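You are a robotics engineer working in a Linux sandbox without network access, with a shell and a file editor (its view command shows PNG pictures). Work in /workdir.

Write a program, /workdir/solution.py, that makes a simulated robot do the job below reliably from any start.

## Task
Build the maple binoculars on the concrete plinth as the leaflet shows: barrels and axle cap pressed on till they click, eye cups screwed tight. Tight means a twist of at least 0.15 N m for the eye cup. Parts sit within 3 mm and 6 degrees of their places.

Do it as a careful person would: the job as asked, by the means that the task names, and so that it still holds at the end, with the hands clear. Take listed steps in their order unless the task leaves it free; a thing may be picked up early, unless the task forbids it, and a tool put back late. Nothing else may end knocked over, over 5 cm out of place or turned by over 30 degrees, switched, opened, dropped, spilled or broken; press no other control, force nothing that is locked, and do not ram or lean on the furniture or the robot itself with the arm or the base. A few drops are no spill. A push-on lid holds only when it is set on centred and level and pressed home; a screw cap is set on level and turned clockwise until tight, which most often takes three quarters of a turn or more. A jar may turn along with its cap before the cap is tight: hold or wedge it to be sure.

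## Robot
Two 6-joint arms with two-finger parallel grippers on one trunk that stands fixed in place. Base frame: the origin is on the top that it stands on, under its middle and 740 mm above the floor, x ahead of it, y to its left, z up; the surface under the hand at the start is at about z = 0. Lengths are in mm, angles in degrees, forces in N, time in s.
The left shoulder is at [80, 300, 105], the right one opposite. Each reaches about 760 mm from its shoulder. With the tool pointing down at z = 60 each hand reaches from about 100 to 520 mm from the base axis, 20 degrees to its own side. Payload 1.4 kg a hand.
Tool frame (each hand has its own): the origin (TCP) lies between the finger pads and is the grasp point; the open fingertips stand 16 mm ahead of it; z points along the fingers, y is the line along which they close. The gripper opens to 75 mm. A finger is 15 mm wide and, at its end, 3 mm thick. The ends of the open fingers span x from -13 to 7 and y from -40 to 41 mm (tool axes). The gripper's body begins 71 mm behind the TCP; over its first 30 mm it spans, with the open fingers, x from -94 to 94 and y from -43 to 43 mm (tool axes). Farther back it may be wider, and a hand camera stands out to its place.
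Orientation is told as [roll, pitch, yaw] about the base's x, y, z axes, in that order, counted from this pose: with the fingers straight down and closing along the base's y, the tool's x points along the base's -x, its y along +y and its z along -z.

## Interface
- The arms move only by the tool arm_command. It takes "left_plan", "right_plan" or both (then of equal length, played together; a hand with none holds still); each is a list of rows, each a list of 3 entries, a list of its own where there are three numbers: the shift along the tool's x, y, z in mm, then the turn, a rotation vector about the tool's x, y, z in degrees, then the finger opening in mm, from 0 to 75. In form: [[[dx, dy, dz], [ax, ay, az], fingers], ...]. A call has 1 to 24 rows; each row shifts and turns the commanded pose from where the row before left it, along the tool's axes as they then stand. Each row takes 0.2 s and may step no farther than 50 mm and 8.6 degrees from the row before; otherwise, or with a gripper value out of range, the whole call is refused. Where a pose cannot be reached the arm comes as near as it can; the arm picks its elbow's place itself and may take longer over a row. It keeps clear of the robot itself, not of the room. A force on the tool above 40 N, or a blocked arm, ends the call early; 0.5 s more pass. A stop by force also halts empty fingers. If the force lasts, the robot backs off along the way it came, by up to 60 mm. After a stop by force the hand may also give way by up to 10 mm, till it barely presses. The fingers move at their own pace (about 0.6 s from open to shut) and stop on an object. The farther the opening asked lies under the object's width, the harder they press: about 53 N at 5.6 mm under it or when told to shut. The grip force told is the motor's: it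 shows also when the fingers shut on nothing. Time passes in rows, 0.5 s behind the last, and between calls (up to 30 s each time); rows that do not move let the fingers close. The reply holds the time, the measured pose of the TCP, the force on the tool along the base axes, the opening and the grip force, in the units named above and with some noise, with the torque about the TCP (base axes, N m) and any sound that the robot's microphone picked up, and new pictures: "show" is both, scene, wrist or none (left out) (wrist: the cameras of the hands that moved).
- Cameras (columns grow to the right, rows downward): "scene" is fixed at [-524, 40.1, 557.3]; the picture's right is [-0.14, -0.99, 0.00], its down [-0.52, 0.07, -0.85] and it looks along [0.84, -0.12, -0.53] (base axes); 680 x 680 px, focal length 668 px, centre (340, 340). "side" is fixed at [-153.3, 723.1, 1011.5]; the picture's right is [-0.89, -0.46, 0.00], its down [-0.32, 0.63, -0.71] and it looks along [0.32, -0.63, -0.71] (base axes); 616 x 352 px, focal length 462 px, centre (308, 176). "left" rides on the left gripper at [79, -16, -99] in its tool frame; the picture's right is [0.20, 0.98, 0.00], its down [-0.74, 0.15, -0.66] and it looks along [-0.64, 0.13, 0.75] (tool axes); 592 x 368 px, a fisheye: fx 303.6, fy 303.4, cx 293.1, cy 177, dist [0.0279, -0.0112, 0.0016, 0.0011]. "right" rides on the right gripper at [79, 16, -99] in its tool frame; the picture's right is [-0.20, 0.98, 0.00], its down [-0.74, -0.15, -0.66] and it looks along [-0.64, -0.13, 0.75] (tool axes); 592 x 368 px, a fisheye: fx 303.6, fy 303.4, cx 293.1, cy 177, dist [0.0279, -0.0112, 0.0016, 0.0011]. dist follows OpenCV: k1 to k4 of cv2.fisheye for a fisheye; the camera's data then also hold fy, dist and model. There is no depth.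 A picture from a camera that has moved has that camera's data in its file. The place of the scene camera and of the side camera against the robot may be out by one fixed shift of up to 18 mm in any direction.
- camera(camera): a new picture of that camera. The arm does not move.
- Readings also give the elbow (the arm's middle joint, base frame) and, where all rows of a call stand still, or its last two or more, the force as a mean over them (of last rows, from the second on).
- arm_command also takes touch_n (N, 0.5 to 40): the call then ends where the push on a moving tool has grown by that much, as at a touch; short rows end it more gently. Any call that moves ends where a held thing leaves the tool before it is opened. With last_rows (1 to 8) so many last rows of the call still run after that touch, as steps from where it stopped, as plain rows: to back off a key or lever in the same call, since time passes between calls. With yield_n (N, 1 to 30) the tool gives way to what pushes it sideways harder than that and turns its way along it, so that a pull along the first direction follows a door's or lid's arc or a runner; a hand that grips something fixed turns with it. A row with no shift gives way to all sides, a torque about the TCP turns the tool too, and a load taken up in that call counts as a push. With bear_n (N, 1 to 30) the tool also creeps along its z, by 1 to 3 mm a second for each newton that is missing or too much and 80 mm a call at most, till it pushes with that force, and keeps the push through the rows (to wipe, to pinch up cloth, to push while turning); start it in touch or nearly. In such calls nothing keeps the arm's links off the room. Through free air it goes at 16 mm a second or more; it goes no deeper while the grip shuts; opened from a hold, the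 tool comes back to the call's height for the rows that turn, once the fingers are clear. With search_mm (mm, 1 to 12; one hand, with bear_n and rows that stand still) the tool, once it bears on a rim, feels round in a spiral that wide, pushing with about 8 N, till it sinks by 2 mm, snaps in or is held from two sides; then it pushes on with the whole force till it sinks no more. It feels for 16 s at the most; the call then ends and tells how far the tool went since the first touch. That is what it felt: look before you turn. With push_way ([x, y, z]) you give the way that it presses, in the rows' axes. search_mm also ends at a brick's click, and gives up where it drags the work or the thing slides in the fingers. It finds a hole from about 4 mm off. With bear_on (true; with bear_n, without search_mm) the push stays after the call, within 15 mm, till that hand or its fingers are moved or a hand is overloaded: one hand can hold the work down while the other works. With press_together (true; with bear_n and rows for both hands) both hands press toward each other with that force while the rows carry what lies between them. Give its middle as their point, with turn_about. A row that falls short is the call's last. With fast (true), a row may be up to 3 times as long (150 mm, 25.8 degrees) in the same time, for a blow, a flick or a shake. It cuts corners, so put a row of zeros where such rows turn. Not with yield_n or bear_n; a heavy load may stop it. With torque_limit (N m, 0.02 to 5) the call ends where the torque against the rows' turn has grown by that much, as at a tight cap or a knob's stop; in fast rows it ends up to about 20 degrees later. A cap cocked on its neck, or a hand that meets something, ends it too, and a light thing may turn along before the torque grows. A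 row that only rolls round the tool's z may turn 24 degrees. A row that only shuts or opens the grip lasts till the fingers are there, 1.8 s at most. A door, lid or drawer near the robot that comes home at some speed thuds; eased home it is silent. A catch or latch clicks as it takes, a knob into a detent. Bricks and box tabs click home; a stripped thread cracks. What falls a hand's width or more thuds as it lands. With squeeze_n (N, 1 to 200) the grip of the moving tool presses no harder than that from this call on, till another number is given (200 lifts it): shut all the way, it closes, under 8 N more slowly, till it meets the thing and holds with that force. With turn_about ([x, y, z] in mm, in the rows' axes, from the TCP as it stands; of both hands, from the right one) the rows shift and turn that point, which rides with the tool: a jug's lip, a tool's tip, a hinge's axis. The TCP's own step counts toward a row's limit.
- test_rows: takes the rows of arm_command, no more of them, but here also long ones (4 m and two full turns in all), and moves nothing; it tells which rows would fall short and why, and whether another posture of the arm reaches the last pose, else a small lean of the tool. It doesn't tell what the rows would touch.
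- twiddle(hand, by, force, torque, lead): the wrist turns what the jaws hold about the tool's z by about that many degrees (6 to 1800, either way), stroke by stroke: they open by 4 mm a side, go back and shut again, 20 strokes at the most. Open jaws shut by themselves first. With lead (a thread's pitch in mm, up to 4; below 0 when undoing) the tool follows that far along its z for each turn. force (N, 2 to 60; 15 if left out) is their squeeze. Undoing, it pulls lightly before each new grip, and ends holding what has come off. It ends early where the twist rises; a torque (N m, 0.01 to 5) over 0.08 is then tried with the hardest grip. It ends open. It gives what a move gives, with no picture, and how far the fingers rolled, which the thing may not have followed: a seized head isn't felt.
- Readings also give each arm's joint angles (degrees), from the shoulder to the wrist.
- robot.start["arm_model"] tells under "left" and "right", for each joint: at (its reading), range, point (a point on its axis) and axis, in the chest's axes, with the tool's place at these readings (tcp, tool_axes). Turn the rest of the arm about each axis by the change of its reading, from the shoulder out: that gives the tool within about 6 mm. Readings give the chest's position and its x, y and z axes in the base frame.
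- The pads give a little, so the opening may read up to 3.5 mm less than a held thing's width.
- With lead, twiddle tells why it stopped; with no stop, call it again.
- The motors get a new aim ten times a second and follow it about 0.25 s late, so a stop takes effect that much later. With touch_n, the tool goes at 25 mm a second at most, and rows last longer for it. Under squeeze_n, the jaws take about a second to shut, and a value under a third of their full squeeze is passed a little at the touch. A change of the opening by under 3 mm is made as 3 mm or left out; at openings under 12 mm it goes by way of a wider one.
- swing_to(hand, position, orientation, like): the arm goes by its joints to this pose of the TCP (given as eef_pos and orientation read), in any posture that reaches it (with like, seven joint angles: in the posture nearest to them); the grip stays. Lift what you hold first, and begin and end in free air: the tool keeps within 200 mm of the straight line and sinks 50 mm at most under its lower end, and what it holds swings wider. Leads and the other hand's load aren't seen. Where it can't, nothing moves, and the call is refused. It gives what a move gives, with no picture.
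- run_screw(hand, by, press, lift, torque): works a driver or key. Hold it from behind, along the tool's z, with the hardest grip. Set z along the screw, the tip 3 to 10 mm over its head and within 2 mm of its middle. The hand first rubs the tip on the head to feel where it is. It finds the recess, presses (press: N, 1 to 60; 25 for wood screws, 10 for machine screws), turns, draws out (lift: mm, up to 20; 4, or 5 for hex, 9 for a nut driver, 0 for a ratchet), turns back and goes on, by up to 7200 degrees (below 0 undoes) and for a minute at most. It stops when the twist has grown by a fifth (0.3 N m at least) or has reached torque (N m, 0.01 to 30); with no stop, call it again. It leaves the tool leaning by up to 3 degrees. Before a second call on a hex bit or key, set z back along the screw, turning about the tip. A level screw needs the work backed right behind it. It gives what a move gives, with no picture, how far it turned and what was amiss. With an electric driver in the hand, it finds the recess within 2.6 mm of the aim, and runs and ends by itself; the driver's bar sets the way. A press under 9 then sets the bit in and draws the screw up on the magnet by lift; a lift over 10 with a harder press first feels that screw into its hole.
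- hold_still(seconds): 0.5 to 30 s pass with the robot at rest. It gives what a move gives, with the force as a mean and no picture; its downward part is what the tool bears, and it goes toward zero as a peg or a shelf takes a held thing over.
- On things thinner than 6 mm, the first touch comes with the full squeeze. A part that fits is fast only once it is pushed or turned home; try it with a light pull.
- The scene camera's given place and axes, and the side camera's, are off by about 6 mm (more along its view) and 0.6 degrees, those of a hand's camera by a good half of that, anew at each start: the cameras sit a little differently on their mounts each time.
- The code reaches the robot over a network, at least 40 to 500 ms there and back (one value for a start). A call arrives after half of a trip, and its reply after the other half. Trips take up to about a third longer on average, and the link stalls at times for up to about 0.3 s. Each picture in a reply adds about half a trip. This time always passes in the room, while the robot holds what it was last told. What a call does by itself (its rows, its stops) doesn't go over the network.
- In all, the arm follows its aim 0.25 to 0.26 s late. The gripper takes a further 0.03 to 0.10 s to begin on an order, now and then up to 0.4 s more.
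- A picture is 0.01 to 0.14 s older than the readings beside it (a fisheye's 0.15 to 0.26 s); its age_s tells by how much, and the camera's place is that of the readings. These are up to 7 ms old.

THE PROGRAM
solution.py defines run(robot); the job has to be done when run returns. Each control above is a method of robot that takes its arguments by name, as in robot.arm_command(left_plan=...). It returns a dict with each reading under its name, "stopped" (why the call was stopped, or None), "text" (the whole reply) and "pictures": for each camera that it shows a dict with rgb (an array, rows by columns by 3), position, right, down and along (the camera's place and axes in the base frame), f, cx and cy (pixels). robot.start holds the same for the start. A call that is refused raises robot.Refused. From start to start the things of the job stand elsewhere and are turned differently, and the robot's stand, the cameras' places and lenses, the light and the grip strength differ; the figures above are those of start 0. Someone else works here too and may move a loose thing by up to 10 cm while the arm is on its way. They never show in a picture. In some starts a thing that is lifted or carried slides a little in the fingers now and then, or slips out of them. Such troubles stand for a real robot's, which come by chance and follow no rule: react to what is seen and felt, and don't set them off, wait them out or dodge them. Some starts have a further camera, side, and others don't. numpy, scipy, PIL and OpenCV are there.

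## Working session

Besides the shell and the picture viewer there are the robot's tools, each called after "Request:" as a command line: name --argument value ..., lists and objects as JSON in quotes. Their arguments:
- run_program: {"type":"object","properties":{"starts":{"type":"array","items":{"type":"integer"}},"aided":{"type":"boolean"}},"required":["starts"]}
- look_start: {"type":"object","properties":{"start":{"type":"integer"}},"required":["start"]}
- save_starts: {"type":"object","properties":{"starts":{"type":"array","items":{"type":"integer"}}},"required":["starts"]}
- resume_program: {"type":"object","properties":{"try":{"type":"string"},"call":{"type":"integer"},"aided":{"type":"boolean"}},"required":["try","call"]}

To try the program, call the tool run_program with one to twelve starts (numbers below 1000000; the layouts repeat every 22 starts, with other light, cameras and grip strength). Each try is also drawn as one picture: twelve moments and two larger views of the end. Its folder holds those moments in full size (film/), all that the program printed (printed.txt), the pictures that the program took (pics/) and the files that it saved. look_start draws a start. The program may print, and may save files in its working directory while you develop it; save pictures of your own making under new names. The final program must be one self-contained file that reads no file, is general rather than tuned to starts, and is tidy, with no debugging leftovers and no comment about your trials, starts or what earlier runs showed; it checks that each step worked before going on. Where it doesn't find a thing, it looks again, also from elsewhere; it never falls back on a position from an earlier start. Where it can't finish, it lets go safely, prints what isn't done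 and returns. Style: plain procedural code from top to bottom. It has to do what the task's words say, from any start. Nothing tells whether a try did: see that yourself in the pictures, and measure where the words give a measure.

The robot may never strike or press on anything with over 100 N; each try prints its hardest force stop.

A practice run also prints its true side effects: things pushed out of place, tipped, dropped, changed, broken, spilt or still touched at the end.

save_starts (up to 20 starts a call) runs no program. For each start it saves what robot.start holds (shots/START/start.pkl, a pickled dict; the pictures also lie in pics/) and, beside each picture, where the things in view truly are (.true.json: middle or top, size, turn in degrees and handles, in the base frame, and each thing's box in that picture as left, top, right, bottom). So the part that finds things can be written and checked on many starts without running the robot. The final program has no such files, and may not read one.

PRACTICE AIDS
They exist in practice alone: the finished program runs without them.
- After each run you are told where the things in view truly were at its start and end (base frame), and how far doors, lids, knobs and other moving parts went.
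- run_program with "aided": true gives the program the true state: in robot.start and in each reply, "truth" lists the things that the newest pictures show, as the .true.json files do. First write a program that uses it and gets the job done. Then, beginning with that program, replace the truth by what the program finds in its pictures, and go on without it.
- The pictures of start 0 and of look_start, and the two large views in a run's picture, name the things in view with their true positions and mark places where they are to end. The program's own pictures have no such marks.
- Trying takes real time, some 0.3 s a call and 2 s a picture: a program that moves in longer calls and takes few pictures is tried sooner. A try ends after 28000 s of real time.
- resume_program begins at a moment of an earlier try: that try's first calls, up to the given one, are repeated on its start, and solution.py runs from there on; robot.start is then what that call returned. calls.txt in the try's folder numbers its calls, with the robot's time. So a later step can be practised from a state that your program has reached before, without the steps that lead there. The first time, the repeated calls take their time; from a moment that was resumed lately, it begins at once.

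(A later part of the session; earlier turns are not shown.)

```bash
cd /workdir; cat src/1_base.py src/2_arm.py
```

```text
"""Builds the maple binoculars on the concrete plinth, as the leaflet shows.

The hand cameras find the parts by colour and outline. Every picture is matched
against edge models of the parts, and one Kalman filter keeps both the parts'
poses and the errors of the arms' readings. Each part is then gripped, measured
in the hand, lined up over its place, put on, and checked.

Lengths are in mm, angles in degrees, forces in N. A pose is a 4 x 4 matrix.
"""
import itertools
from types import SimpleNamespace as Record

import cv2
import numpy as np
from numpy.linalg import inv, norm
from scipy.linalg import block_diag
from scipy.spatial import ConvexHull

DEG = np.pi / 180
UP = np.array([0.0, 0.0, 1.0])
job = Record()  # all that is known about the robot and the table; filled by begin()


class Trouble(Exception):
    """A step has not worked."""


# ---------------------------------------------------------------- poses

def rotation(vector):
    return cv2.Rodrigues(np.array(vector, float) * DEG)[0]


def rotvec(matrix):
    return cv2.Rodrigues(np.ascontiguousarray(matrix[:3, :3]))[0].ravel() / DEG


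def shift(x=0.0, y=0.0, z=0.0):
    pose = np.eye(4)
    pose[:3, 3] = x, y, z
    return pose


def turn(axis, angle):
    """The pose, or array of poses, turned about axis 0, 1 or 2."""
    angle = np.asarray(angle, float) * DEG
    i, j = (axis + 1) % 3, (axis + 2) % 3
    pose = np.zeros(angle.shape + (4, 4))
    pose[..., axis, axis] = pose[..., 3, 3] = 1
    pose[..., i, i] = pose[..., j, j] = np.cos(angle)
    pose[..., j, i] = np.sin(angle)
    pose[..., i, j] = -np.sin(angle)
    return pose


def apply(pose, points):
    return points @ np.swapaxes(pose[..., :3, :3], -1, -2) + (
        pose[:3, 3] if pose.ndim == 2 else pose[..., None, :3, 3])


def nudge(pose, step):
    """The pose shifted by step[:3] and turned about its own origin by step[3:]."""
    moved = pose.copy()
    moved[:3, 3] += step[:3]
    moved[:3, :3] = rotation(step[3:]) @ pose[:3, :3]
    return moved


def gap(start, end):
    """The step that nudges start into end."""
    return np.r_[end[:3, 3] - start[:3, 3], rotvec(end[:3, :3] @ start[:3, :3].T)]


def lever(offset):
    """Maps a step of a body to the step of its point at this offset."""
    matrix = np.eye(6)
    matrix[:3, 3:] = np.cross(np.eye(3), offset).T * DEG
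    return matrix


def unit(vectors):
    return vectors / (norm(vectors, axis=-1, keepdims=True) + 1e-12)


def wrap(angle, period=360):
    return (angle + period / 2) % period - period / 2


def heading(vector):
    return np.arctan2(vector[1], vector[0]) / DEG


def slant(pose):
    """The angle between the pose's z and the vertical."""
    return np.arccos(np.clip(pose[2, 2], -1, 1)) / DEG


def grid(*axes):
    return np.stack(np.meshgrid(*axes, indexing="ij"), -1).reshape(-1, len(axes)).astype(float)


# ---------------------------------------------------------------- the shapes of the parts

AROUND = turn(2, np.arange(1, 360, 2))[:, :2, 0]
CHAMFER = 0.4


def solid(z0, z1, r0, r1=None, x=(0, 0), y=0, narrow=0.0, holes=(), chamfers=(CHAMFER, CHAMFER)):
    """A layer of a part: all within a radius of a flat core, less round holes (x, radius).

    The radius goes from r0 at the bottom to r1 at the top, and loses narrow per mm of x.
    The outer edges at the bottom and at the top lose the chamfers.
    """
    return Record(z0=z0, z1=z1, r0=r0, r1=r0 if r1 is None else r1, x0=x[0], x1=x[1], y=y,
                  narrow=narrow, holes=holes, chamfers=chamfers)


def side_distance(layer, points):
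    x, y, z = points[..., 0], np.abs(points[..., 1]), points[..., 2]
    core = np.minimum(np.maximum(x - 1.08 * layer.narrow * y, layer.x0), layer.x1)
    radius = layer.r0 - layer.narrow * (core - layer.x0)
    if layer.r1 != layer.r0:
        radius = radius + np.interp(z, [layer.z0, layer.z1], [0, layer.r1 - layer.r0])
    return np.hypot(x - core, np.maximum(y - layer.y, 0)) - radius


def distance_to(layers, points):
    """The signed distance of points from a shape whose holes are filled."""
    nearest = np.full(points.shape[:-1], np.inf)
    for layer in layers:
        side = side_distance(layer, points)
        level = np.maximum(layer.z0 - points[..., 2], points[..., 2] - layer.z1)
        both = np.hypot(np.maximum(side, 0), np.maximum(level, 0))
        nearest = np.minimum(nearest, both + np.minimum(np.maximum(side, level), 0))
    return nearest


def filled(layers, points):
    result = np.zeros(len(points), bool)
    for layer in layers:
        inside = (side_distance(layer, points) < 0) & (points[:, 2] > layer.z0) & (points[:, 2] < layer.z1)
        for x, radius in layer.holes:
            inside &= np.hypot(points[:, 0] - x, points[:, 1]) > radius
        result |= inside
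    return result


def outline(layer, radius):
    """The points of a layer's outline that face the directions AROUND."""
    x = np.where(AROUND[:, 0] > layer.narrow, layer.x1, layer.x0)
    core = np.c_[x, np.sign(AROUND[:, 1]) * layer.y]
    return core + AROUND * (radius - layer.narrow * (x - layer.x0))[:, None]


def spread(loop, z, spacing):
    """Evenly spaced points on a closed line at height z, with their tangents."""
    loop = np.vstack([loop, loop[:1]])
    length = np.r_[0, np.cumsum(norm(np.diff(loop, axis=0), axis=1))]
    count = int(np.clip(length[-1] / spacing, 12, 110))
    at = (np.arange(count) + 0.5) * length[-1] / count
    before, after = (np.c_[np.interp(at + d, length, loop[:, 0]), np.interp(at + d, length, loop[:, 1]),
                           np.full(count, z)] for d in (-0.3, 0.3))
    return (before + after) / 2, unit(after - before) * length[-1] / count


def rims(layers):
    """Points on a shape's edges, tangents as long as their spacing, and for outer corners the faces' normals and chamfer."""
    found = []
    for layer in layers:
        for z, radius, outer in zip((layer.z0, layer.z1), (layer.r0, layer.r1), layer.chamfers):
            for loop, chamfer in [(outline(layer, radius), outer)] + [(AROUND * r + [x, 0], CHAMFER) for x, r in layer.holes]:
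                on, along = spread(loop, z, 2.5)
                faces = np.stack([np.cross(unit(along), UP), np.tile(UP, (len(on), 1))], 1)
                signs = grid((-1, 1), (-1, 1))
                inside = np.array([filled(layers, on - (sign * [0.5, 0.1]) @ faces) for sign in signs]).T
                faces *= (inside @ signs * (inside.sum(1, keepdims=True) == 1))[..., None]
                edge = inside.sum(1) % 2 == 1
                found.append((on[edge], along[edge], faces[edge], np.full((edge.sum(), 1), chamfer)))
    return [np.concatenate(column) for column in zip(*found)]


def packing(layers):
    """Balls that cover a shape's surface, as rows of x, y, z and radius."""
    rows = []
    for layer in layers:
        radius = max(layer.r0, layer.r1)
        spans = ((layer.x0 - radius, layer.x1 + radius), (-layer.y - radius, layer.y + radius), (layer.z0, layer.z1))
        rows.append(grid(*[np.linspace(a + 3, b - 3, int((b - a) / 9) + 2) if b - a > 9 else [(a + b) / 2]
                           for a, b in spans]))
    centres = np.vstack(rows)
    centres = centres[np.abs(distance_to(layers, centres) + 4) < 5]
    return np.c_[centres, np.full(len(centres), 5)]


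def shape(colour, layers, period=0, lying=None):
    """A kind of part. It looks alike every period degrees about its z (0: round).

    lying is its slant and the height of its origin when it rests on its side.
    """
    hulls = [np.vstack([np.c_[outline(layer, r)[::6], np.full(30, z)]
                        for z, r in ((layer.z0, layer.r0), (layer.z1, layer.r1))]) for layer in layers]
    skin = np.vstack(hulls)
    middle = (skin.min(0) + skin.max(0)) / 2
    return Record(colour=colour, layers=layers, period=period, lying=lying, height=layers[-1].z1,
                  rims=rims(layers), hulls=hulls, body=[hull for hull, layer in zip(hulls, layers) if layer.r0 + layer.y > 5],
                  balls=packing(layers), skin=skin, middle=middle, size=norm(skin - middle, axis=1).max())


def ring(colour, radius, height):
    return shape(colour, [solid(0, height, radius, holes=[(0, 4.4)], chamfers=(0.4, 0.7))], lying=(90, radius))


BARREL_X, PIN_X = 52, 32  # from the middle of the plinth to a barrel and to an eyepiece pin
SHAPES = {
    "plinth": shape("concrete", [
        solid(0, 22, 4.2, x=(-90.8, 90.8), y=40.8, chamfers=(0.1, 0)),
        solid(22, 32, 4.2, x=(-90.8, 90.8), y=40.8, holes=[(-BARREL_X, 28.5), (BARREL_X, 28.5)])], period=180),
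    "lens hood": shape("walnut", [
        solid(0, 25.7, 27.9, holes=[(0, 18)]), solid(25.7, 32.9, 23.4, holes=[(0, 21.2)], chamfers=(0, 0.2))], lying=(90, 28)),
    "lens": shape("blue", [solid(0, 15, 20.5, chamfers=(1, 1.3))], lying=(90, 20.5)),
    "barrel": shape("maple", [
        solid(0, 15.2, 27.9, 28, holes=[(0, 24.6)], chamfers=(0.2, 0)), solid(15.2, 19.4, 28, 28.1),
        solid(19.4, 52, 28.1, 21.8, chamfers=(0, 0.7)), solid(52, 75, 8, chamfers=(0, 1.3))], lying=(100.6, 31.1)),
    "bridge": shape("walnut", [
        solid(0, 10, 20.7, x=(-BARREL_X, BARREL_X), holes=[(-BARREL_X, 8.6), (BARREL_X, 8.6)], chamfers=(0.4, 0.6)),
        solid(10, 19, 3.9, x=(-30, -30), chamfers=(0, 1.2)), solid(10, 19, 3.9, x=(30, 30), chamfers=(0, 1.2)),
        solid(10, 74, 3.75, chamfers=(0, 1.2))], period=180),
    "prism housing": shape("maple", [
        solid(0, 31.8, 23.8, x=(0, 20), narrow=0.37, chamfers=(0.1, 0.5)),
        solid(31.8, 78, 3.75, x=(20, 20), chamfers=(0, 1.5))], period=360),
    "yoke": shape("walnut", [
        solid(0, 11, 14.8, x=(-PIN_X, PIN_X), holes=[(-PIN_X, 4.6), (0, 4.6), (PIN_X, 4.6)], chamfers=(0.4, 0.6))], period=180),
    "focus ring": ring("walnut", 13.1, 13),
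    "dioptre ring": ring("red", 13.1, 12),
    "axle cap": shape("brass", [solid(0, 10.3, 7.8), solid(10.3, 14.3, 7.8, 4.8)], lying=(90, 8)),
    "long eyepiece": ring("maple", 11.95, 25.9),
    "short eyepiece": ring("maple", 11.95, 13.8),
    "eye cup": shape("black", [
        solid(0, 10, 13.2, holes=[(0, 4.35)]), solid(10, 17.8, 12.8, 15.6, holes=[(0, 9)])], lying=(82, 13)),
}
PAIRED = ("lens hood", "lens", "barrel", "prism housing", "eye cup")


# ---------------------------------------------------------------- the arms

JOINT_AXES = (2, 1, 1, 1, 0, 2)
LINKS = [shift(), shift(20, 0, 105.1), shift(0, 0, 264), shift(-60, 0, 245.05), shift(0, 0, 74), shift()]
TOOL = shift(44, 0, 166.3)
DOWN = turn(1, 180)
LOWEST = np.array([-148, -88, 26, -88, -88, -118])  # a straighter elbow than this cannot be steered
HIGHEST = np.array([148, 118, 175, 88, 88, 118])

STIFFNESS = np.array([1.4, 1.4, 1.4, 0.175, 0.175, 0.175])  # N m for each degree that a joint trails its command
GIVE = np.array([0.35, 0.05, 0.04, 0.07, 0.11, 0.1])  # and how far the link then trails its reading

# What lies between an arm's readings and its true pose: where its base stands, the joints' zeros,
# their sag under load, a rest that is new in each picture, and how the camera sits on its mount.
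ERRORS = 30
BASE, ZERO, FLEX, JITTER, MOUNT = (slice(i, i + 6) for i in range(0, ERRORS, 6))
ERROR_MEAN = np.r_[np.zeros(12), 0, 0.05, 0, 0.57, 1.0, 0, np.zeros(12)]
ERROR_SPREAD = np.array([6, 6, 6, 0.5, 0.5, 0.01,
                         1, 1, 1.5, 2.5, 2.5, 2.5,
                         0.01, 0.06, 0.1, 0.3, 0.5, 0.01,
                         0.06, 0.04, 0.05, 0.1, 0.1, 0.1,
                         2, 2, 2, 0.35, 0.35, 0.35])


def chain(base, joints):
    """The poses of the six links and of the tool, for one posture or an array of them."""
    poses = []
    for j, (link, axis) in enumerate(zip(LINKS, JOINT_AXES)):
        base = base @ link @ turn(axis, joints[..., j])
        poses.append(base)
    return np.stack(poses + [base @ TOOL], -3)


def solve(base, tool):
    """The joint angles for a tool pose, or for an array of them; NaN where the arm is too short."""
    wrist = inv(base) @ tool @ inv(TOOL)
    x, y, z = (wrist[..., i, 3] for i in range(3))
    swivel = np.arctan2(y, x) / DEG
    hand = turn(2, -swivel) @ wrist
    pitch = np.arctan2(hand[..., 0, 2], hand[..., 2, 2]) % (2 * np.pi)
    out = np.hypot(x, y) - 20 - 74 * np.sin(pitch)
    up = z - 105.1 - 74 * np.cos(pitch)
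    upper, fore = 264, np.hypot(60, 245.05)
    cosine = (out ** 2 + up ** 2 - upper ** 2 - fore ** 2) / (2 * upper * fore)
    bend = np.arccos(np.where(np.abs(cosine) <= 1, cosine, np.nan))
    shoulder = np.arctan2(out, up) - np.arctan2(fore * np.sin(bend), upper + fore * cosine)
    elbow = bend + np.arctan2(60, 245.05)
    return np.stack([swivel * DEG, shoulder, elbow, pitch - shoulder - elbow,
                     np.arcsin(-np.clip(hand[..., 1, 2], -1, 1)),
                     np.arctan2(hand[..., 1, 0], hand[..., 1, 1])], -1) / DEG


def joint_axes(poses):
    return np.stack([poses[..., j, :3, axis] for j, axis in enumerate(JOINT_AXES)], -2)


def jacobian(poses, point):
    """How a point on the hand shifts and turns for a degree of each joint."""
    axes = joint_axes(poses)
    return np.vstack([np.cross(axes, point - poses[:6, :3, 3]).T * DEG, axes.T])


def loads(joints):
    """The torque of the arm's weight on each joint, in N m."""
    poses = chain(np.eye(4), joints)
    at = poses[..., :6, :3, 3]
    hand = (poses[..., 5, :, :] @ [8, 0, 70, 1])[..., None, :3]
    centres = np.concatenate([(at[..., :4, :] + at[..., 1:5, :]) / 2, at[..., 4:5, :], hand], -2)
    weights = 9.81 * np.array([0, 1.2, 1.0, 0.4, 0.4, 0.6])[:, None]
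    carried = np.triu(np.ones((6, 6)))
    moments = carried @ (centres * weights) - at * (carried @ weights)
    return (np.cross(moments, -UP) * joint_axes(poses)).sum(-1) / 1000


def true_base(arm):
    return nudge(arm.base, arm.error[BASE])


def joint_error(arm, read):
    return arm.error[ZERO] + arm.error[FLEX] * loads(read) + arm.error[JITTER]


def posture(arm):
    """The joint angles as they truly stand."""
    return arm.read + joint_error(arm, arm.read)


def tool_pose(arm, joints=None):
    return chain(true_base(arm), posture(arm) if joints is None else joints)[..., 6, :, :]


def mount(arm):
    return nudge(arm.mount, arm.error[MOUNT])


def slack(arm, joints):
    """How far the postures are from the nearest joint limit."""
    read = joints - arm.error[ZERO]
    return np.nan_to_num(np.minimum(read - LOWEST, HIGHEST - read).min(-1), nan=-99)


def pointing(yaw, tilt):
    """The tool with level closing line, its fingers leaning by tilt towards the heading yaw."""
    return turn(2, yaw) @ turn(1, -np.asarray(tilt)) @ DOWN


# ---------------------------------------------------------------- the shape of the hand

# Cuts through a finger: z, x of its back, and its inner and outer face counted from the half opening.
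FINGER = np.array([(16, -5.5, 0, 2.7), (-10.8, -29, 1.2, 7.6), (-33, -48, 2.1, 16.7), (-58, -80, 3, 27)])
FINGER_FRONT = 7


def convex(corners):
    return Record(corners=corners, faces=np.unique(ConvexHull(corners).equations.round(4), axis=0))


def finger_piece(cuts, side):
    return convex(np.vstack([grid([back, FINGER_FRONT], [side * inner, side * outer], [z])
                             for z, back, inner, outer in cuts]))


FINGER_PIECES = [(side, finger_piece(cuts, side)) for side in (-1, 1) for cuts in (FINGER[:2], FINGER[1:])]
HAND_PIECES = FINGER_PIECES + [(0, convex(grid([-10, 14], [-66, 66], [-100, -58])))]


def balls_along(start, end, radius, side=0, spacing=None):
    """Rows of x, y, z, radius, and the side of the finger that they move with."""
    count = int(np.ceil(norm(np.subtract(end, start)) / (spacing or radius))) + 1
    return np.c_[np.linspace(start, end, count), np.tile([radius, side], (count, 1))]


def finger_balls(side):
    rows = []
    for z in (14.6, 11, 6, 0, -7, -15, -25, -36, -48, -58):
        back, inner, outer = (np.interp(-z, -FINGER[:, 0], FINGER[:, i]) for i in (1, 2, 3))
        radius, y = (outer - inner) / 2, side * (outer + inner) / 2
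        rows.append(balls_along((back + radius, y, z), (FINGER_FRONT - radius, y, z), radius, side, 2 * radius + 1.5))
    return np.vstack(rows)


def hand_balls(camera):
    body = [balls_along((x, -42, -80), (x, 42, -80), 24, spacing=28) for x in (-72, -40, -8)]
    return np.vstack([finger_balls(-1), finger_balls(1)] + body + [
        balls_along((-44, 0, -120), (-44, 0, -166), 42), balls_along(camera, camera, 22),
        balls_along((0, camera[1], -130), (60, camera[1], -112), 14, spacing=20)])


LINK_BALLS = {1: balls_along((0, 0, 70), (0, 0, 230), 40),
              2: np.vstack([balls_along((0, 0, 0), (-55, 0, 25), 60), balls_along((-60, 0, 65), (-60, 0, 245), 40)]),
              3: np.vstack([balls_along((0, 0, 37), (0, 0, 74), 40), balls_along((-35, 0, 74), (-60, 0, 74), 38)])}
```

```bash
cd /workdir; cat src/3_see.py
```

```text
# ---------------------------------------------------------------- pictures

# Log red/green and log blue/green, counted from those of the table top.
COLOURS = {"table": (0, 0), "grey": (0.16, 0.12), "concrete": (0.2, -0.04), "maple": (0.31, -0.13),
           "walnut": (0.52, -0.21), "red": (1.1, 0.02), "blue": (-0.45, 0.6), "brass": (0.42, -0.8),
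           "floor": (-0.05, 0.22)}
COLOUR_INDEX = {name: i for i, name in enumerate(list(COLOURS) + ["black"])}


def picture_pose(picture):
    left, _, right = np.linalg.svd(np.array([picture["right"], picture["down"], picture["along"]]).T)
    pose = shift(*picture["position"])
    pose[:3, :3] = left @ right
    return pose


def table_tone(tones, camera):
    """The table top as this camera shows it: the greenest large area, unless a greener one has been seen before."""
    greenness = np.array([-1, -0.75, 0])
    lit, smooth = tones[..., 2] > 3.8, cv2.medianBlur(tones, 5) @ greenness
    table = lit & (smooth >= np.percentile(smooth[lit], 92))
    for _ in range(3):
        own = np.median(tones[table], 0)
        off = norm(tones[..., :2] - own[:2], axis=-1)
        table = lit & (off < off[lit].min() + 0.08)
    before = job.table_colour.setdefault(camera, own)
    if table.mean() > 0.1 and (own - before) @ greenness > -0.06:
        job.table_colour[camera] = own
    return job.table_colour[camera]


def colour_map(rgb, camera):
    """Names each pixel's colour. The table top is the reference, which takes out the camera's cast."""
    light = np.log(cv2.GaussianBlur(rgb.astype(np.float32), (0, 0), 1.0) + 6)
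    tones = np.dstack([light[..., 0] - light[..., 1], light[..., 2] - light[..., 1], light[..., 1]])
    red, blue, green = np.moveaxis(tones - table_tone(tones, camera), -1, 0)
    names = np.argmin([(red - a) ** 2 + (blue - b) ** 2 for a, b in COLOURS.values()], 0).astype(np.uint8)
    names[(names <= COLOUR_INDEX["concrete"]) & (names > 0) & (green < -0.35)] = COLOUR_INDEX["black"]
    names[(names == 0) & (green < -1.1)] = COLOUR_INDEX["black"]
    return names


def new_view(picture, camera):
    rgb = np.asarray(picture["rgb"])
    view = Record(focal=np.array([picture["f"], picture.get("fy", picture["f"])]),
                  centre=np.array([picture["cx"], picture["cy"]]), dist=picture.get("dist"),
                  limit=np.array(rgb.shape[1::-1]) - 1, pose=picture_pose(picture), arm=job.arms.get(camera),
                  tone=cv2.GaussianBlur(rgb.astype(np.float32) + 6, (0, 0), 0.5),
                  colours=colour_map(rgb, camera), light=job.table_colour[camera][2],
                  hand=np.zeros(rgb.shape[:2], np.uint8), seen={})
    if view.arm:
        view.read = solve(view.arm.base, view.pose @ inv(view.arm.mount)) - GIVE * view.arm.strain
        view.width = view.arm.width
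        for side, piece in HAND_PIECES:
            corners = apply(inv(mount(view.arm)) @ shift(y=side * view.width / 2), piece.corners)
            between = np.linspace(corners[:, None], corners[None], 7).reshape(-1, 3)
            paint(view.hand, project(view, between[between[:, 2] > 1]))
        view.hand = cv2.dilate(view.hand, np.ones((7, 7)))
    return view


def fisheye_gain(view, angle):
    return 1 + np.polyval(list(view.dist)[::-1] + [0], angle ** 2)


def project(view, points):
    """The pixels of points that are given in the camera's axes."""
    if view.dist is None:
        scale = 1 / np.maximum(points[..., 2], 1)
    else:
        off = np.hypot(points[..., 0], points[..., 1]) + 1e-9
        angle = np.arctan2(off, points[..., 2])
        scale = angle * fisheye_gain(view, np.minimum(angle, 1.5)) / off
    return points[..., :2] * scale[..., None] * view.focal + view.centre


def on_level(view, pixels, z):
    """Where the pixels' rays meet the height z; far away for rays that do not go down."""
    flat = (np.asarray(pixels, float) - view.centre) / view.focal
    off = norm(flat, axis=-1, keepdims=True)
    angle = np.arctan(off)
    if view.dist is not None:
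        for _ in range(5):
            angle = off / fisheye_gain(view, angle)
    ray = np.concatenate([unit(flat) * np.sin(angle), np.cos(angle)], -1) @ view.pose[:3, :3].T
    return view.pose[:3, 3] + ray * np.abs(view.pose[2, 3] - z) / np.maximum(-ray[..., 2:], 0.01)


def within(view, pixels, border=0):
    return ((pixels >= border) & (pixels <= view.limit - border)).all(-1)


def sample(image, pixels):
    x, y = (np.clip(pixels[..., i] + 0.5, 0, image.shape[1 - i] - 1).astype(int) for i in (0, 1))
    return image[y, x]


def paint(mask, pixels):
    cv2.fillConvexPoly(mask, cv2.convexHull(np.round(pixels * 8).astype(np.int32)), 1, shift=3)


def silhouette(view, hulls, pose):
    """The mask of a shape at this pose in the camera's axes."""
    mask = np.zeros_like(view.hand)
    for hull in hulls:
        paint(mask, project(view, apply(pose, hull)))
    return mask


# ---------------------------------------------------------------- what a picture should show

def place_camera(view):
    """Updates the view's pose, and how that pose depends on the arm's errors."""
    arm = view.arm
    poses = chain(true_base(arm), view.read + joint_error(arm, view.read))
    view.pose = poses[6] @ mount(arm)
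    joints = jacobian(poses, view.pose[:3, 3])
    view.by_error = np.hstack([lever(view.pose[:3, 3] - true_base(arm)[:3, 3]), joints, joints * loads(view.read),
                               joints, block_diag(poses[6, :3, :3], poses[6, :3, :3])])


def world_pose(part):
    """A held part's pose is kept in the axes of that hand's camera."""
    return tool_pose(part.holder) @ mount(part.holder) @ part.pose if part.holder else part.pose


def seen_pose(view, part):
    return part.pose if part.holder and part.holder is view.arm else inv(view.pose) @ world_pose(part)


def seen_by_state(view, part):
    """How the part's pose in the camera's axes depends on the filter's state."""
    matrix = np.zeros((6, len(job.doubt)))
    if part.holder:
        matrix[:, part.slot] = np.eye(6)
    else:
        axes = block_diag(view.pose[:3, :3].T, view.pose[:3, :3].T)
        matrix[:, part.slot] = axes
        matrix[:, view.arm.slot] = -axes @ lever(part.pose[:3, 3] - view.pose[:3, 3]) @ view.by_error
    return matrix


def edges(form, eye):
    """A shape's rims and the lines where its sides turn away from the eye: points, sharp corners, and tangents.

    The tangents' length is the points' weight. It is less where two faces meet in view, as there the light decides,
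    and well rounded corners count only where they are part of the outline.
    """
    corners, along, faces, chamfers = form.rims
    to_side, to_flat = ((eye - corners) * faces[:, 0]).sum(1)[:, None], ((eye - corners) * faces[:, 1]).sum(1)[:, None]
    outer = to_side * to_flat < 0
    rim = corners - chamfers * np.where(outer & (np.abs(to_side) > np.abs(to_flat)), faces[:, 0], faces[:, 1])
    plain = (outer | (chamfers < 0.65))[:, 0]
    points, tangents = [], [(along * np.where(outer, 1, 0.4))[plain]]
    for layer in form.layers:
        foot, rise, grow = outline(layer, layer.r0), layer.z1 - layer.z0, layer.r1 - layer.r0
        facing = ((eye[:2] - foot) * AROUND).sum(1) > grow / rise * (eye[2] - layer.z0)
        count = int(rise / 2)
        for i in np.flatnonzero(facing != np.roll(facing, 1)):
            along = np.r_[AROUND[i] * grow, rise] / count
            points.append(np.r_[foot[i], layer.z0] + (np.arange(count)[:, None] + 0.5) * along)
            tangents.append(np.tile(along, (count, 1)))
    return np.vstack([rim[plain]] + points), np.vstack([corners[plain]] + points), np.vstack(tangents)


def behind_layers(layers, points, eye, margin):
    """Which points the layers, grown by the margin, hide from the eye."""
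    way = eye - points
    way[np.abs(way) < 1e-6] = 1e-6
    start = 0.5 / norm(way, axis=1)
    flat = (way[:, :2] ** 2).sum(1)
    hidden = np.zeros(len(points), bool)
    for layer in layers:
        ends = (np.array([[layer.z0 + 0.1], [layer.z1 - 0.1]]) - points[:, 2]) / way[:, 2]
        enter, leave = np.maximum(ends.min(0), start), np.minimum(ends.max(0), 1)
        closest = [((x - points[:, 0]) * way[:, 0] - points[:, 1] * way[:, 1]) / flat for x in {layer.x0, layer.x1}]
        steps = np.minimum(np.maximum([enter, leave, -points[:, 1] / way[:, 1]] + closest, enter), leave)
        on = points + steps[..., None] * way
        blocked = (enter < leave) & (side_distance(layer, on).min(0) < margin)
        for x, radius in layer.holes:
            blocked &= np.hypot(on[:2, :, 0] - x, on[:2, :, 1]).max(0) > radius - margin
        hidden |= blocked
    return hidden


def behind_hand(arm, width, points):
    """Which points, given in the camera's axes, the hand hides."""
    hidden = np.zeros(len(points), bool)
    for side, piece in HAND_PIECES:
        camera = shift(y=-side * width / 2) @ mount(arm)
        room = 1.0 - piece.faces[:, 3] - piece.faces[:, :3] @ camera[:3, 3]
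        rate = points @ camera[:3, :3].T @ piece.faces[:, :3].T + 1e-9
        enter = np.where(rate < 0, room / rate, 0).max(1)
        hidden |= enter < np.where(rate > 0, room / rate, 1).min(1).clip(max=1)
    return hidden


def in_sight(view, part, pose, points):
    """Which points of a part, at this pose in the camera's axes, the picture shows."""
    seen = apply(pose, points)
    keep = within(view, project(view, seen), 4)
    keep[keep] = ~behind_layers(part.form.layers, points[keep], inv(pose)[:3, 3], -0.15)
    keep[keep] = ~behind_hand(view.arm, view.width, seen[keep])
    middle = apply(pose, part.form.middle)
    for other in job.parts:
        if other is part or not keep.any():
            continue
        other_pose = seen_pose(view, other)
        centre = apply(other_pose, other.form.middle)
        along = np.clip(centre @ middle / (middle @ middle), 0, 1)
        if norm(centre - along * middle) < other.form.size + part.form.size:
            back = inv(other_pose)
            keep[keep] = ~behind_layers(other.form.layers, apply(back, seen[keep]), back[:3, 3], 0.5)
    return keep


def visible_edges(view, part, pose):
    points, corners, tangents = edges(part.form, inv(pose)[:3, 3])
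    keep = in_sight(view, part, pose, corners)
    return points[keep], tangents[keep]


# ---------------------------------------------------------------- matching edges

def crossing(view, pose, points, tangents):
    """For edge points: pixel, direction across the edge, length in pixels, and pixels across per step of the pose."""
    seen, along = apply(pose, points), tangents @ pose[:3, :3].T
    normal = unit(np.cross(seen, along))
    pixels, across, ahead = project(view, np.stack([seen, seen + 0.1 * normal, seen + 0.1 * along]))
    rate = 10 * norm(across - pixels, axis=1)[:, None]
    by_step = rate * np.c_[normal, np.cross(seen - pose[:3, 3], normal) * DEG]
    return pixels, unit(across - pixels), 10 * norm(ahead - pixels, axis=1), by_step


def contrast(tone, pixels, across):
    """How strongly brightness and colour change across the edge at these pixels (points x samples x 2)."""
    along = across[:, None, ::-1] * [1, -1]
    change = 0
    for aside, sign in itertools.product((-0.7, 0.7), (-0.5, 0.5)):
        at = (pixels + aside * along + sign * across[:, None]).astype(np.float32)
        light = cv2.remap(tone, at, None, cv2.INTER_LINEAR, borderMode=cv2.BORDER_REPLICATE)
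        change = change + sign * light
    grey = change.mean(-1, keepdims=True)
    return np.sqrt((grey[..., 0] ** 2 + 2 * ((change - grey) ** 2).sum(-1)) / (4 * light.mean((1, 2))[:, None]))


def nearest_edge(view, pixels, across, reach):
    """How far across each point the likeliest edge lies, and how strong it is."""
    offsets = np.arange(-reach - 0.5, reach + 0.51, 0.5)
    strength = contrast(view.tone, pixels[:, None] + across[:, None] * offsets[:, None], across)
    left, here, right = strength[:, :-2], strength[:, 1:-1], strength[:, 2:]
    peaks = here * (here >= left) * (here > right)
    best = (np.arange(len(pixels)), (peaks * np.exp(-(offsets[1:-1] / reach) ** 2)).argmax(1))
    fine = 0.25 * (left - right)[best] / np.minimum((left - 2 * here + right)[best], -1e-6)
    return offsets[1:-1][best[1]] + np.clip(fine, -0.25, 0.25), peaks[best]


def best_shift(view, pixels, across, doubt, reach):
    """The shift in the picture that lays the edge points best on edges."""
    some = slice(None, None, len(pixels) // 100 + 1)
    shifts = grid(*[np.linspace(-reach, reach, int(min(2 * reach + 1, 51)))] * 2)
    unlikely = ((shifts @ inv(doubt + np.eye(2))) * shifts).sum(1)
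    shifts, unlikely = shifts[unlikely < 14], unlikely[unlikely < 14]
    strength = contrast(view.tone, pixels[some, None] + shifts, across[some])
    return shifts[(np.minimum(strength, 0.45).mean(0) * (1 - 0.015 * unlikely)).argmax()]


def match(view, part, pose, doubt, farthest=45):
    """Fits the part's edges to the picture, from a pose in the camera's axes that has this covariance.

    Gives the step from that pose, the picture's evidence as information and pull, and the share of edges found.
    """
    points, tangents = visible_edges(view, part, pose)
    if len(points) < 12:
        return None
    pixels, across, length, by_step = crossing(view, pose, points, tangents)
    if length.sum() < 30:
        return None
    step, reaches = np.zeros(6), (2.5, 1.5, 1.5)
    loose = np.sqrt(((by_step @ doubt) * by_step).sum(1).max())
    if loose > 1.0:
        middle = apply(pose, points.mean(0))
        moves = (project(view, middle + np.eye(3)) - project(view, middle)).T @ lever(middle - pose[:3, 3])[:3]
        spread_px = moves @ doubt @ moves.T
        found = best_shift(view, pixels, across, spread_px, min(3 * loose, farthest))
        gain = doubt @ moves.T @ inv(spread_px + 0.3 * np.eye(2))
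        warp = np.sqrt(((by_step @ (doubt - gain @ moves @ doubt)) * by_step).sum(1).mean())
        step, reaches = gain @ found, [reach for reach in (10, 8, 6, 5) if reach < 2.5 * warp] + [4, 3, 2.5, 2, 1.5, 1.5]
    for reach in reaches:
        pixels, across, length, by_step = crossing(view, nudge(pose, step), points, tangents)
        offset, strength = nearest_edge(view, pixels, across, reach)
        weight = np.minimum(length / 3, 1) * np.clip((strength - 0.12) / 0.5, 0, 1) / 0.4 ** 2
        wanted, miss = offset + by_step @ step, offset
        for scale in (reach / 2, reach / 3, reach / 4):
            weighed = by_step.T * weight / (1 + (miss / scale) ** 2)
            information, pull = weighed @ by_step, weighed @ wanted
            step = np.linalg.solve(np.eye(6) + doubt @ information, doubt @ pull)
            miss = wanted - by_step @ step
    good = (np.abs(miss) < np.maximum(0.7, 0.4 * norm(by_step[:, :3], axis=1))) & (strength > 0.2)
    return Record(step=step, pose=nudge(pose, step), information=information, pull=pull,
                  share=length[good].sum() / length.sum(), length=length[good].sum())


def colour_share(view, part, pose, colour):
    """The share of the part's open surface that shows this colour."""
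    mask = cv2.erode(silhouette(view, part.form.body, pose), np.ones((3, 3))) > view.hand
    return np.mean(view.colours[mask] == COLOUR_INDEX[colour]) if mask.sum() > 15 else np.nan


# ---------------------------------------------------------------- the filter

def correct(by_state, information, pull):
    """One Kalman update of the arms' errors and the parts' poses."""
    shared = job.doubt @ by_state.T
    gain = shared @ inv(np.eye(len(pull)) + information @ by_state @ shared)
    change = gain @ pull
    job.doubt -= gain @ information @ shared.T
    job.doubt = (job.doubt + job.doubt.T) / 2
    for arm in job.arms.values():
        arm.error = arm.error + change[arm.slot]
    for part in job.parts:
        part.pose = nudge(part.pose, change[part.slot])


def set_doubt(slot, spreads):
    job.doubt[slot, :] = job.doubt[:, slot] = 0
    job.doubt[slot, slot] = np.diag(np.square(spreads))


def looseness(part, spreads):
    """The covariance of a part's pose for these spreads along and about the table's axes."""
    axes = world_pose(part)[:3, :3] @ part.pose[:3, :3].T
    spin = part.pose[:3, 2] * (part.form.period == 0)
    factor = block_diag(axes.T, (np.eye(3) - np.outer(spin, spin)) @ axes.T) * spreads
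    return factor @ factor.T


def add_doubt(part, spreads):
    job.doubt[part.slot, part.slot] += looseness(part, spreads)


def reset_doubt(part, spreads):
    set_doubt(part.slot, np.zeros(6))
    add_doubt(part, spreads)


def evidence(view, part, fit):
    """A fit's information and pull, allowing for the bias that blur gives to the edges of small things."""
    ray = apply(fit.pose, part.form.middle)
    pixel = norm(ray) / view.focal[0]
    bias = block_diag(np.eye(3) * (0.05 + 0.2 * pixel) ** 2 + np.outer(ray, ray) * (0.15 * pixel / part.form.size) ** 2,
                      np.eye(3) * (0.3 * pixel / part.form.size / DEG) ** 2)
    damping = inv(np.eye(6) + fit.information @ bias)
    return damping @ fit.information, damping @ fit.pull


def use_fit(view, part, fit):
    correct(seen_by_state(view, part), *evidence(view, part, fit))
    place_camera(view)
    view.seen[part.number] = fit


def try_part(view, part, farthest=45):
    by_state = seen_by_state(view, part)
    return match(view, part, seen_pose(view, part), by_state @ job.doubt @ by_state.T, farthest)


def in_picture(view, part):
    middle = apply(seen_pose(view, part), part.form.middle)
    return norm(middle) < 40 * part.form.size and within(view, project(view, middle), -300 * part.form.size / norm(middle))


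SLIP = [0.7, 0.7, 3, 3, 3, 1]  # how a part may slide in the fingers


def follow_held(view, part):
    """Keeps the pose that a held part had when it was gripped, unless the picture plainly shows that it has slid."""
    own = job.doubt[part.slot, part.slot]
    loose = own + looseness(part, SLIP)
    fit = match(view, part, part.pose, loose)
    if not fit or fit.share < 0.45:
        return
    information, pull = evidence(view, part, fit)
    gains = [pull @ doubt @ np.linalg.solve(np.eye(6) + information @ doubt, pull) for doubt in (own, loose)]
    view.seen[part.number] = fit
    if gains[1] - gains[0] > 12:
        add_doubt(part, SLIP)
        use_fit(view, part, fit)


def try_nearby(view, part, fit):
    """A loose part that fits badly may have been shifted or turned a little. Gives the better fit."""
    by_state = seen_by_state(view, part)
    spreads, kept = [4, 4, 0, 0, 0, 8], part.pose
    doubt = by_state @ job.doubt @ by_state.T + by_state[:, part.slot] @ looseness(part, spreads) @ by_state[:, part.slot].T
    for angle in (0, -18, 18) if part.form.period else (0,):
        pose = nudge(kept, np.r_[0, 0, 0, 0, 0, angle])
        other = match(view, part, inv(view.pose) @ pose, doubt)
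        if other and other.share > max(fit.share + 0.15, 0.65):
            part.pose, fit = pose, other
    if part.pose is not kept:
        add_doubt(part, spreads)
    return fit


def absorb(view):
    """Matches the known parts in a hand's picture, the plainest first. Forgets loose ones that are plainly gone."""
    arm = view.arm
    arm.error[JITTER] = 0
    set_doubt(slice(arm.slot.start + JITTER.start, arm.slot.start + JITTER.stop), ERROR_SPREAD[JITTER])
    place_camera(view)
    view.seen = {}
    if held_by(arm):
        follow_held(view, held_by(arm))
    missed = []
    for part in sorted(job.parts, key=lambda part: norm(seen_pose(view, part)[:3, 3]) / part.form.size):
        if not part.holder and in_picture(view, part):
            fit = try_part(view, part)
            if fit and fit.share < 0.7 and job.surveyed and not part.built:
                fit = try_nearby(view, part, fit)
            if fit and fit.share > 0.5 and not colour_share(view, part, fit.pose, "table") > 0.6:
                use_fit(view, part, fit)
            elif fit and not part.built:
                missed.append(part)
    for part in missed:
        pose = seen_pose(view, part)
        if job.surveyed and norm(pose[:3, 3]) < 20 * part.form.size and colour_share(view, part, pose, "table") > 0.6:
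            forget(part)
```

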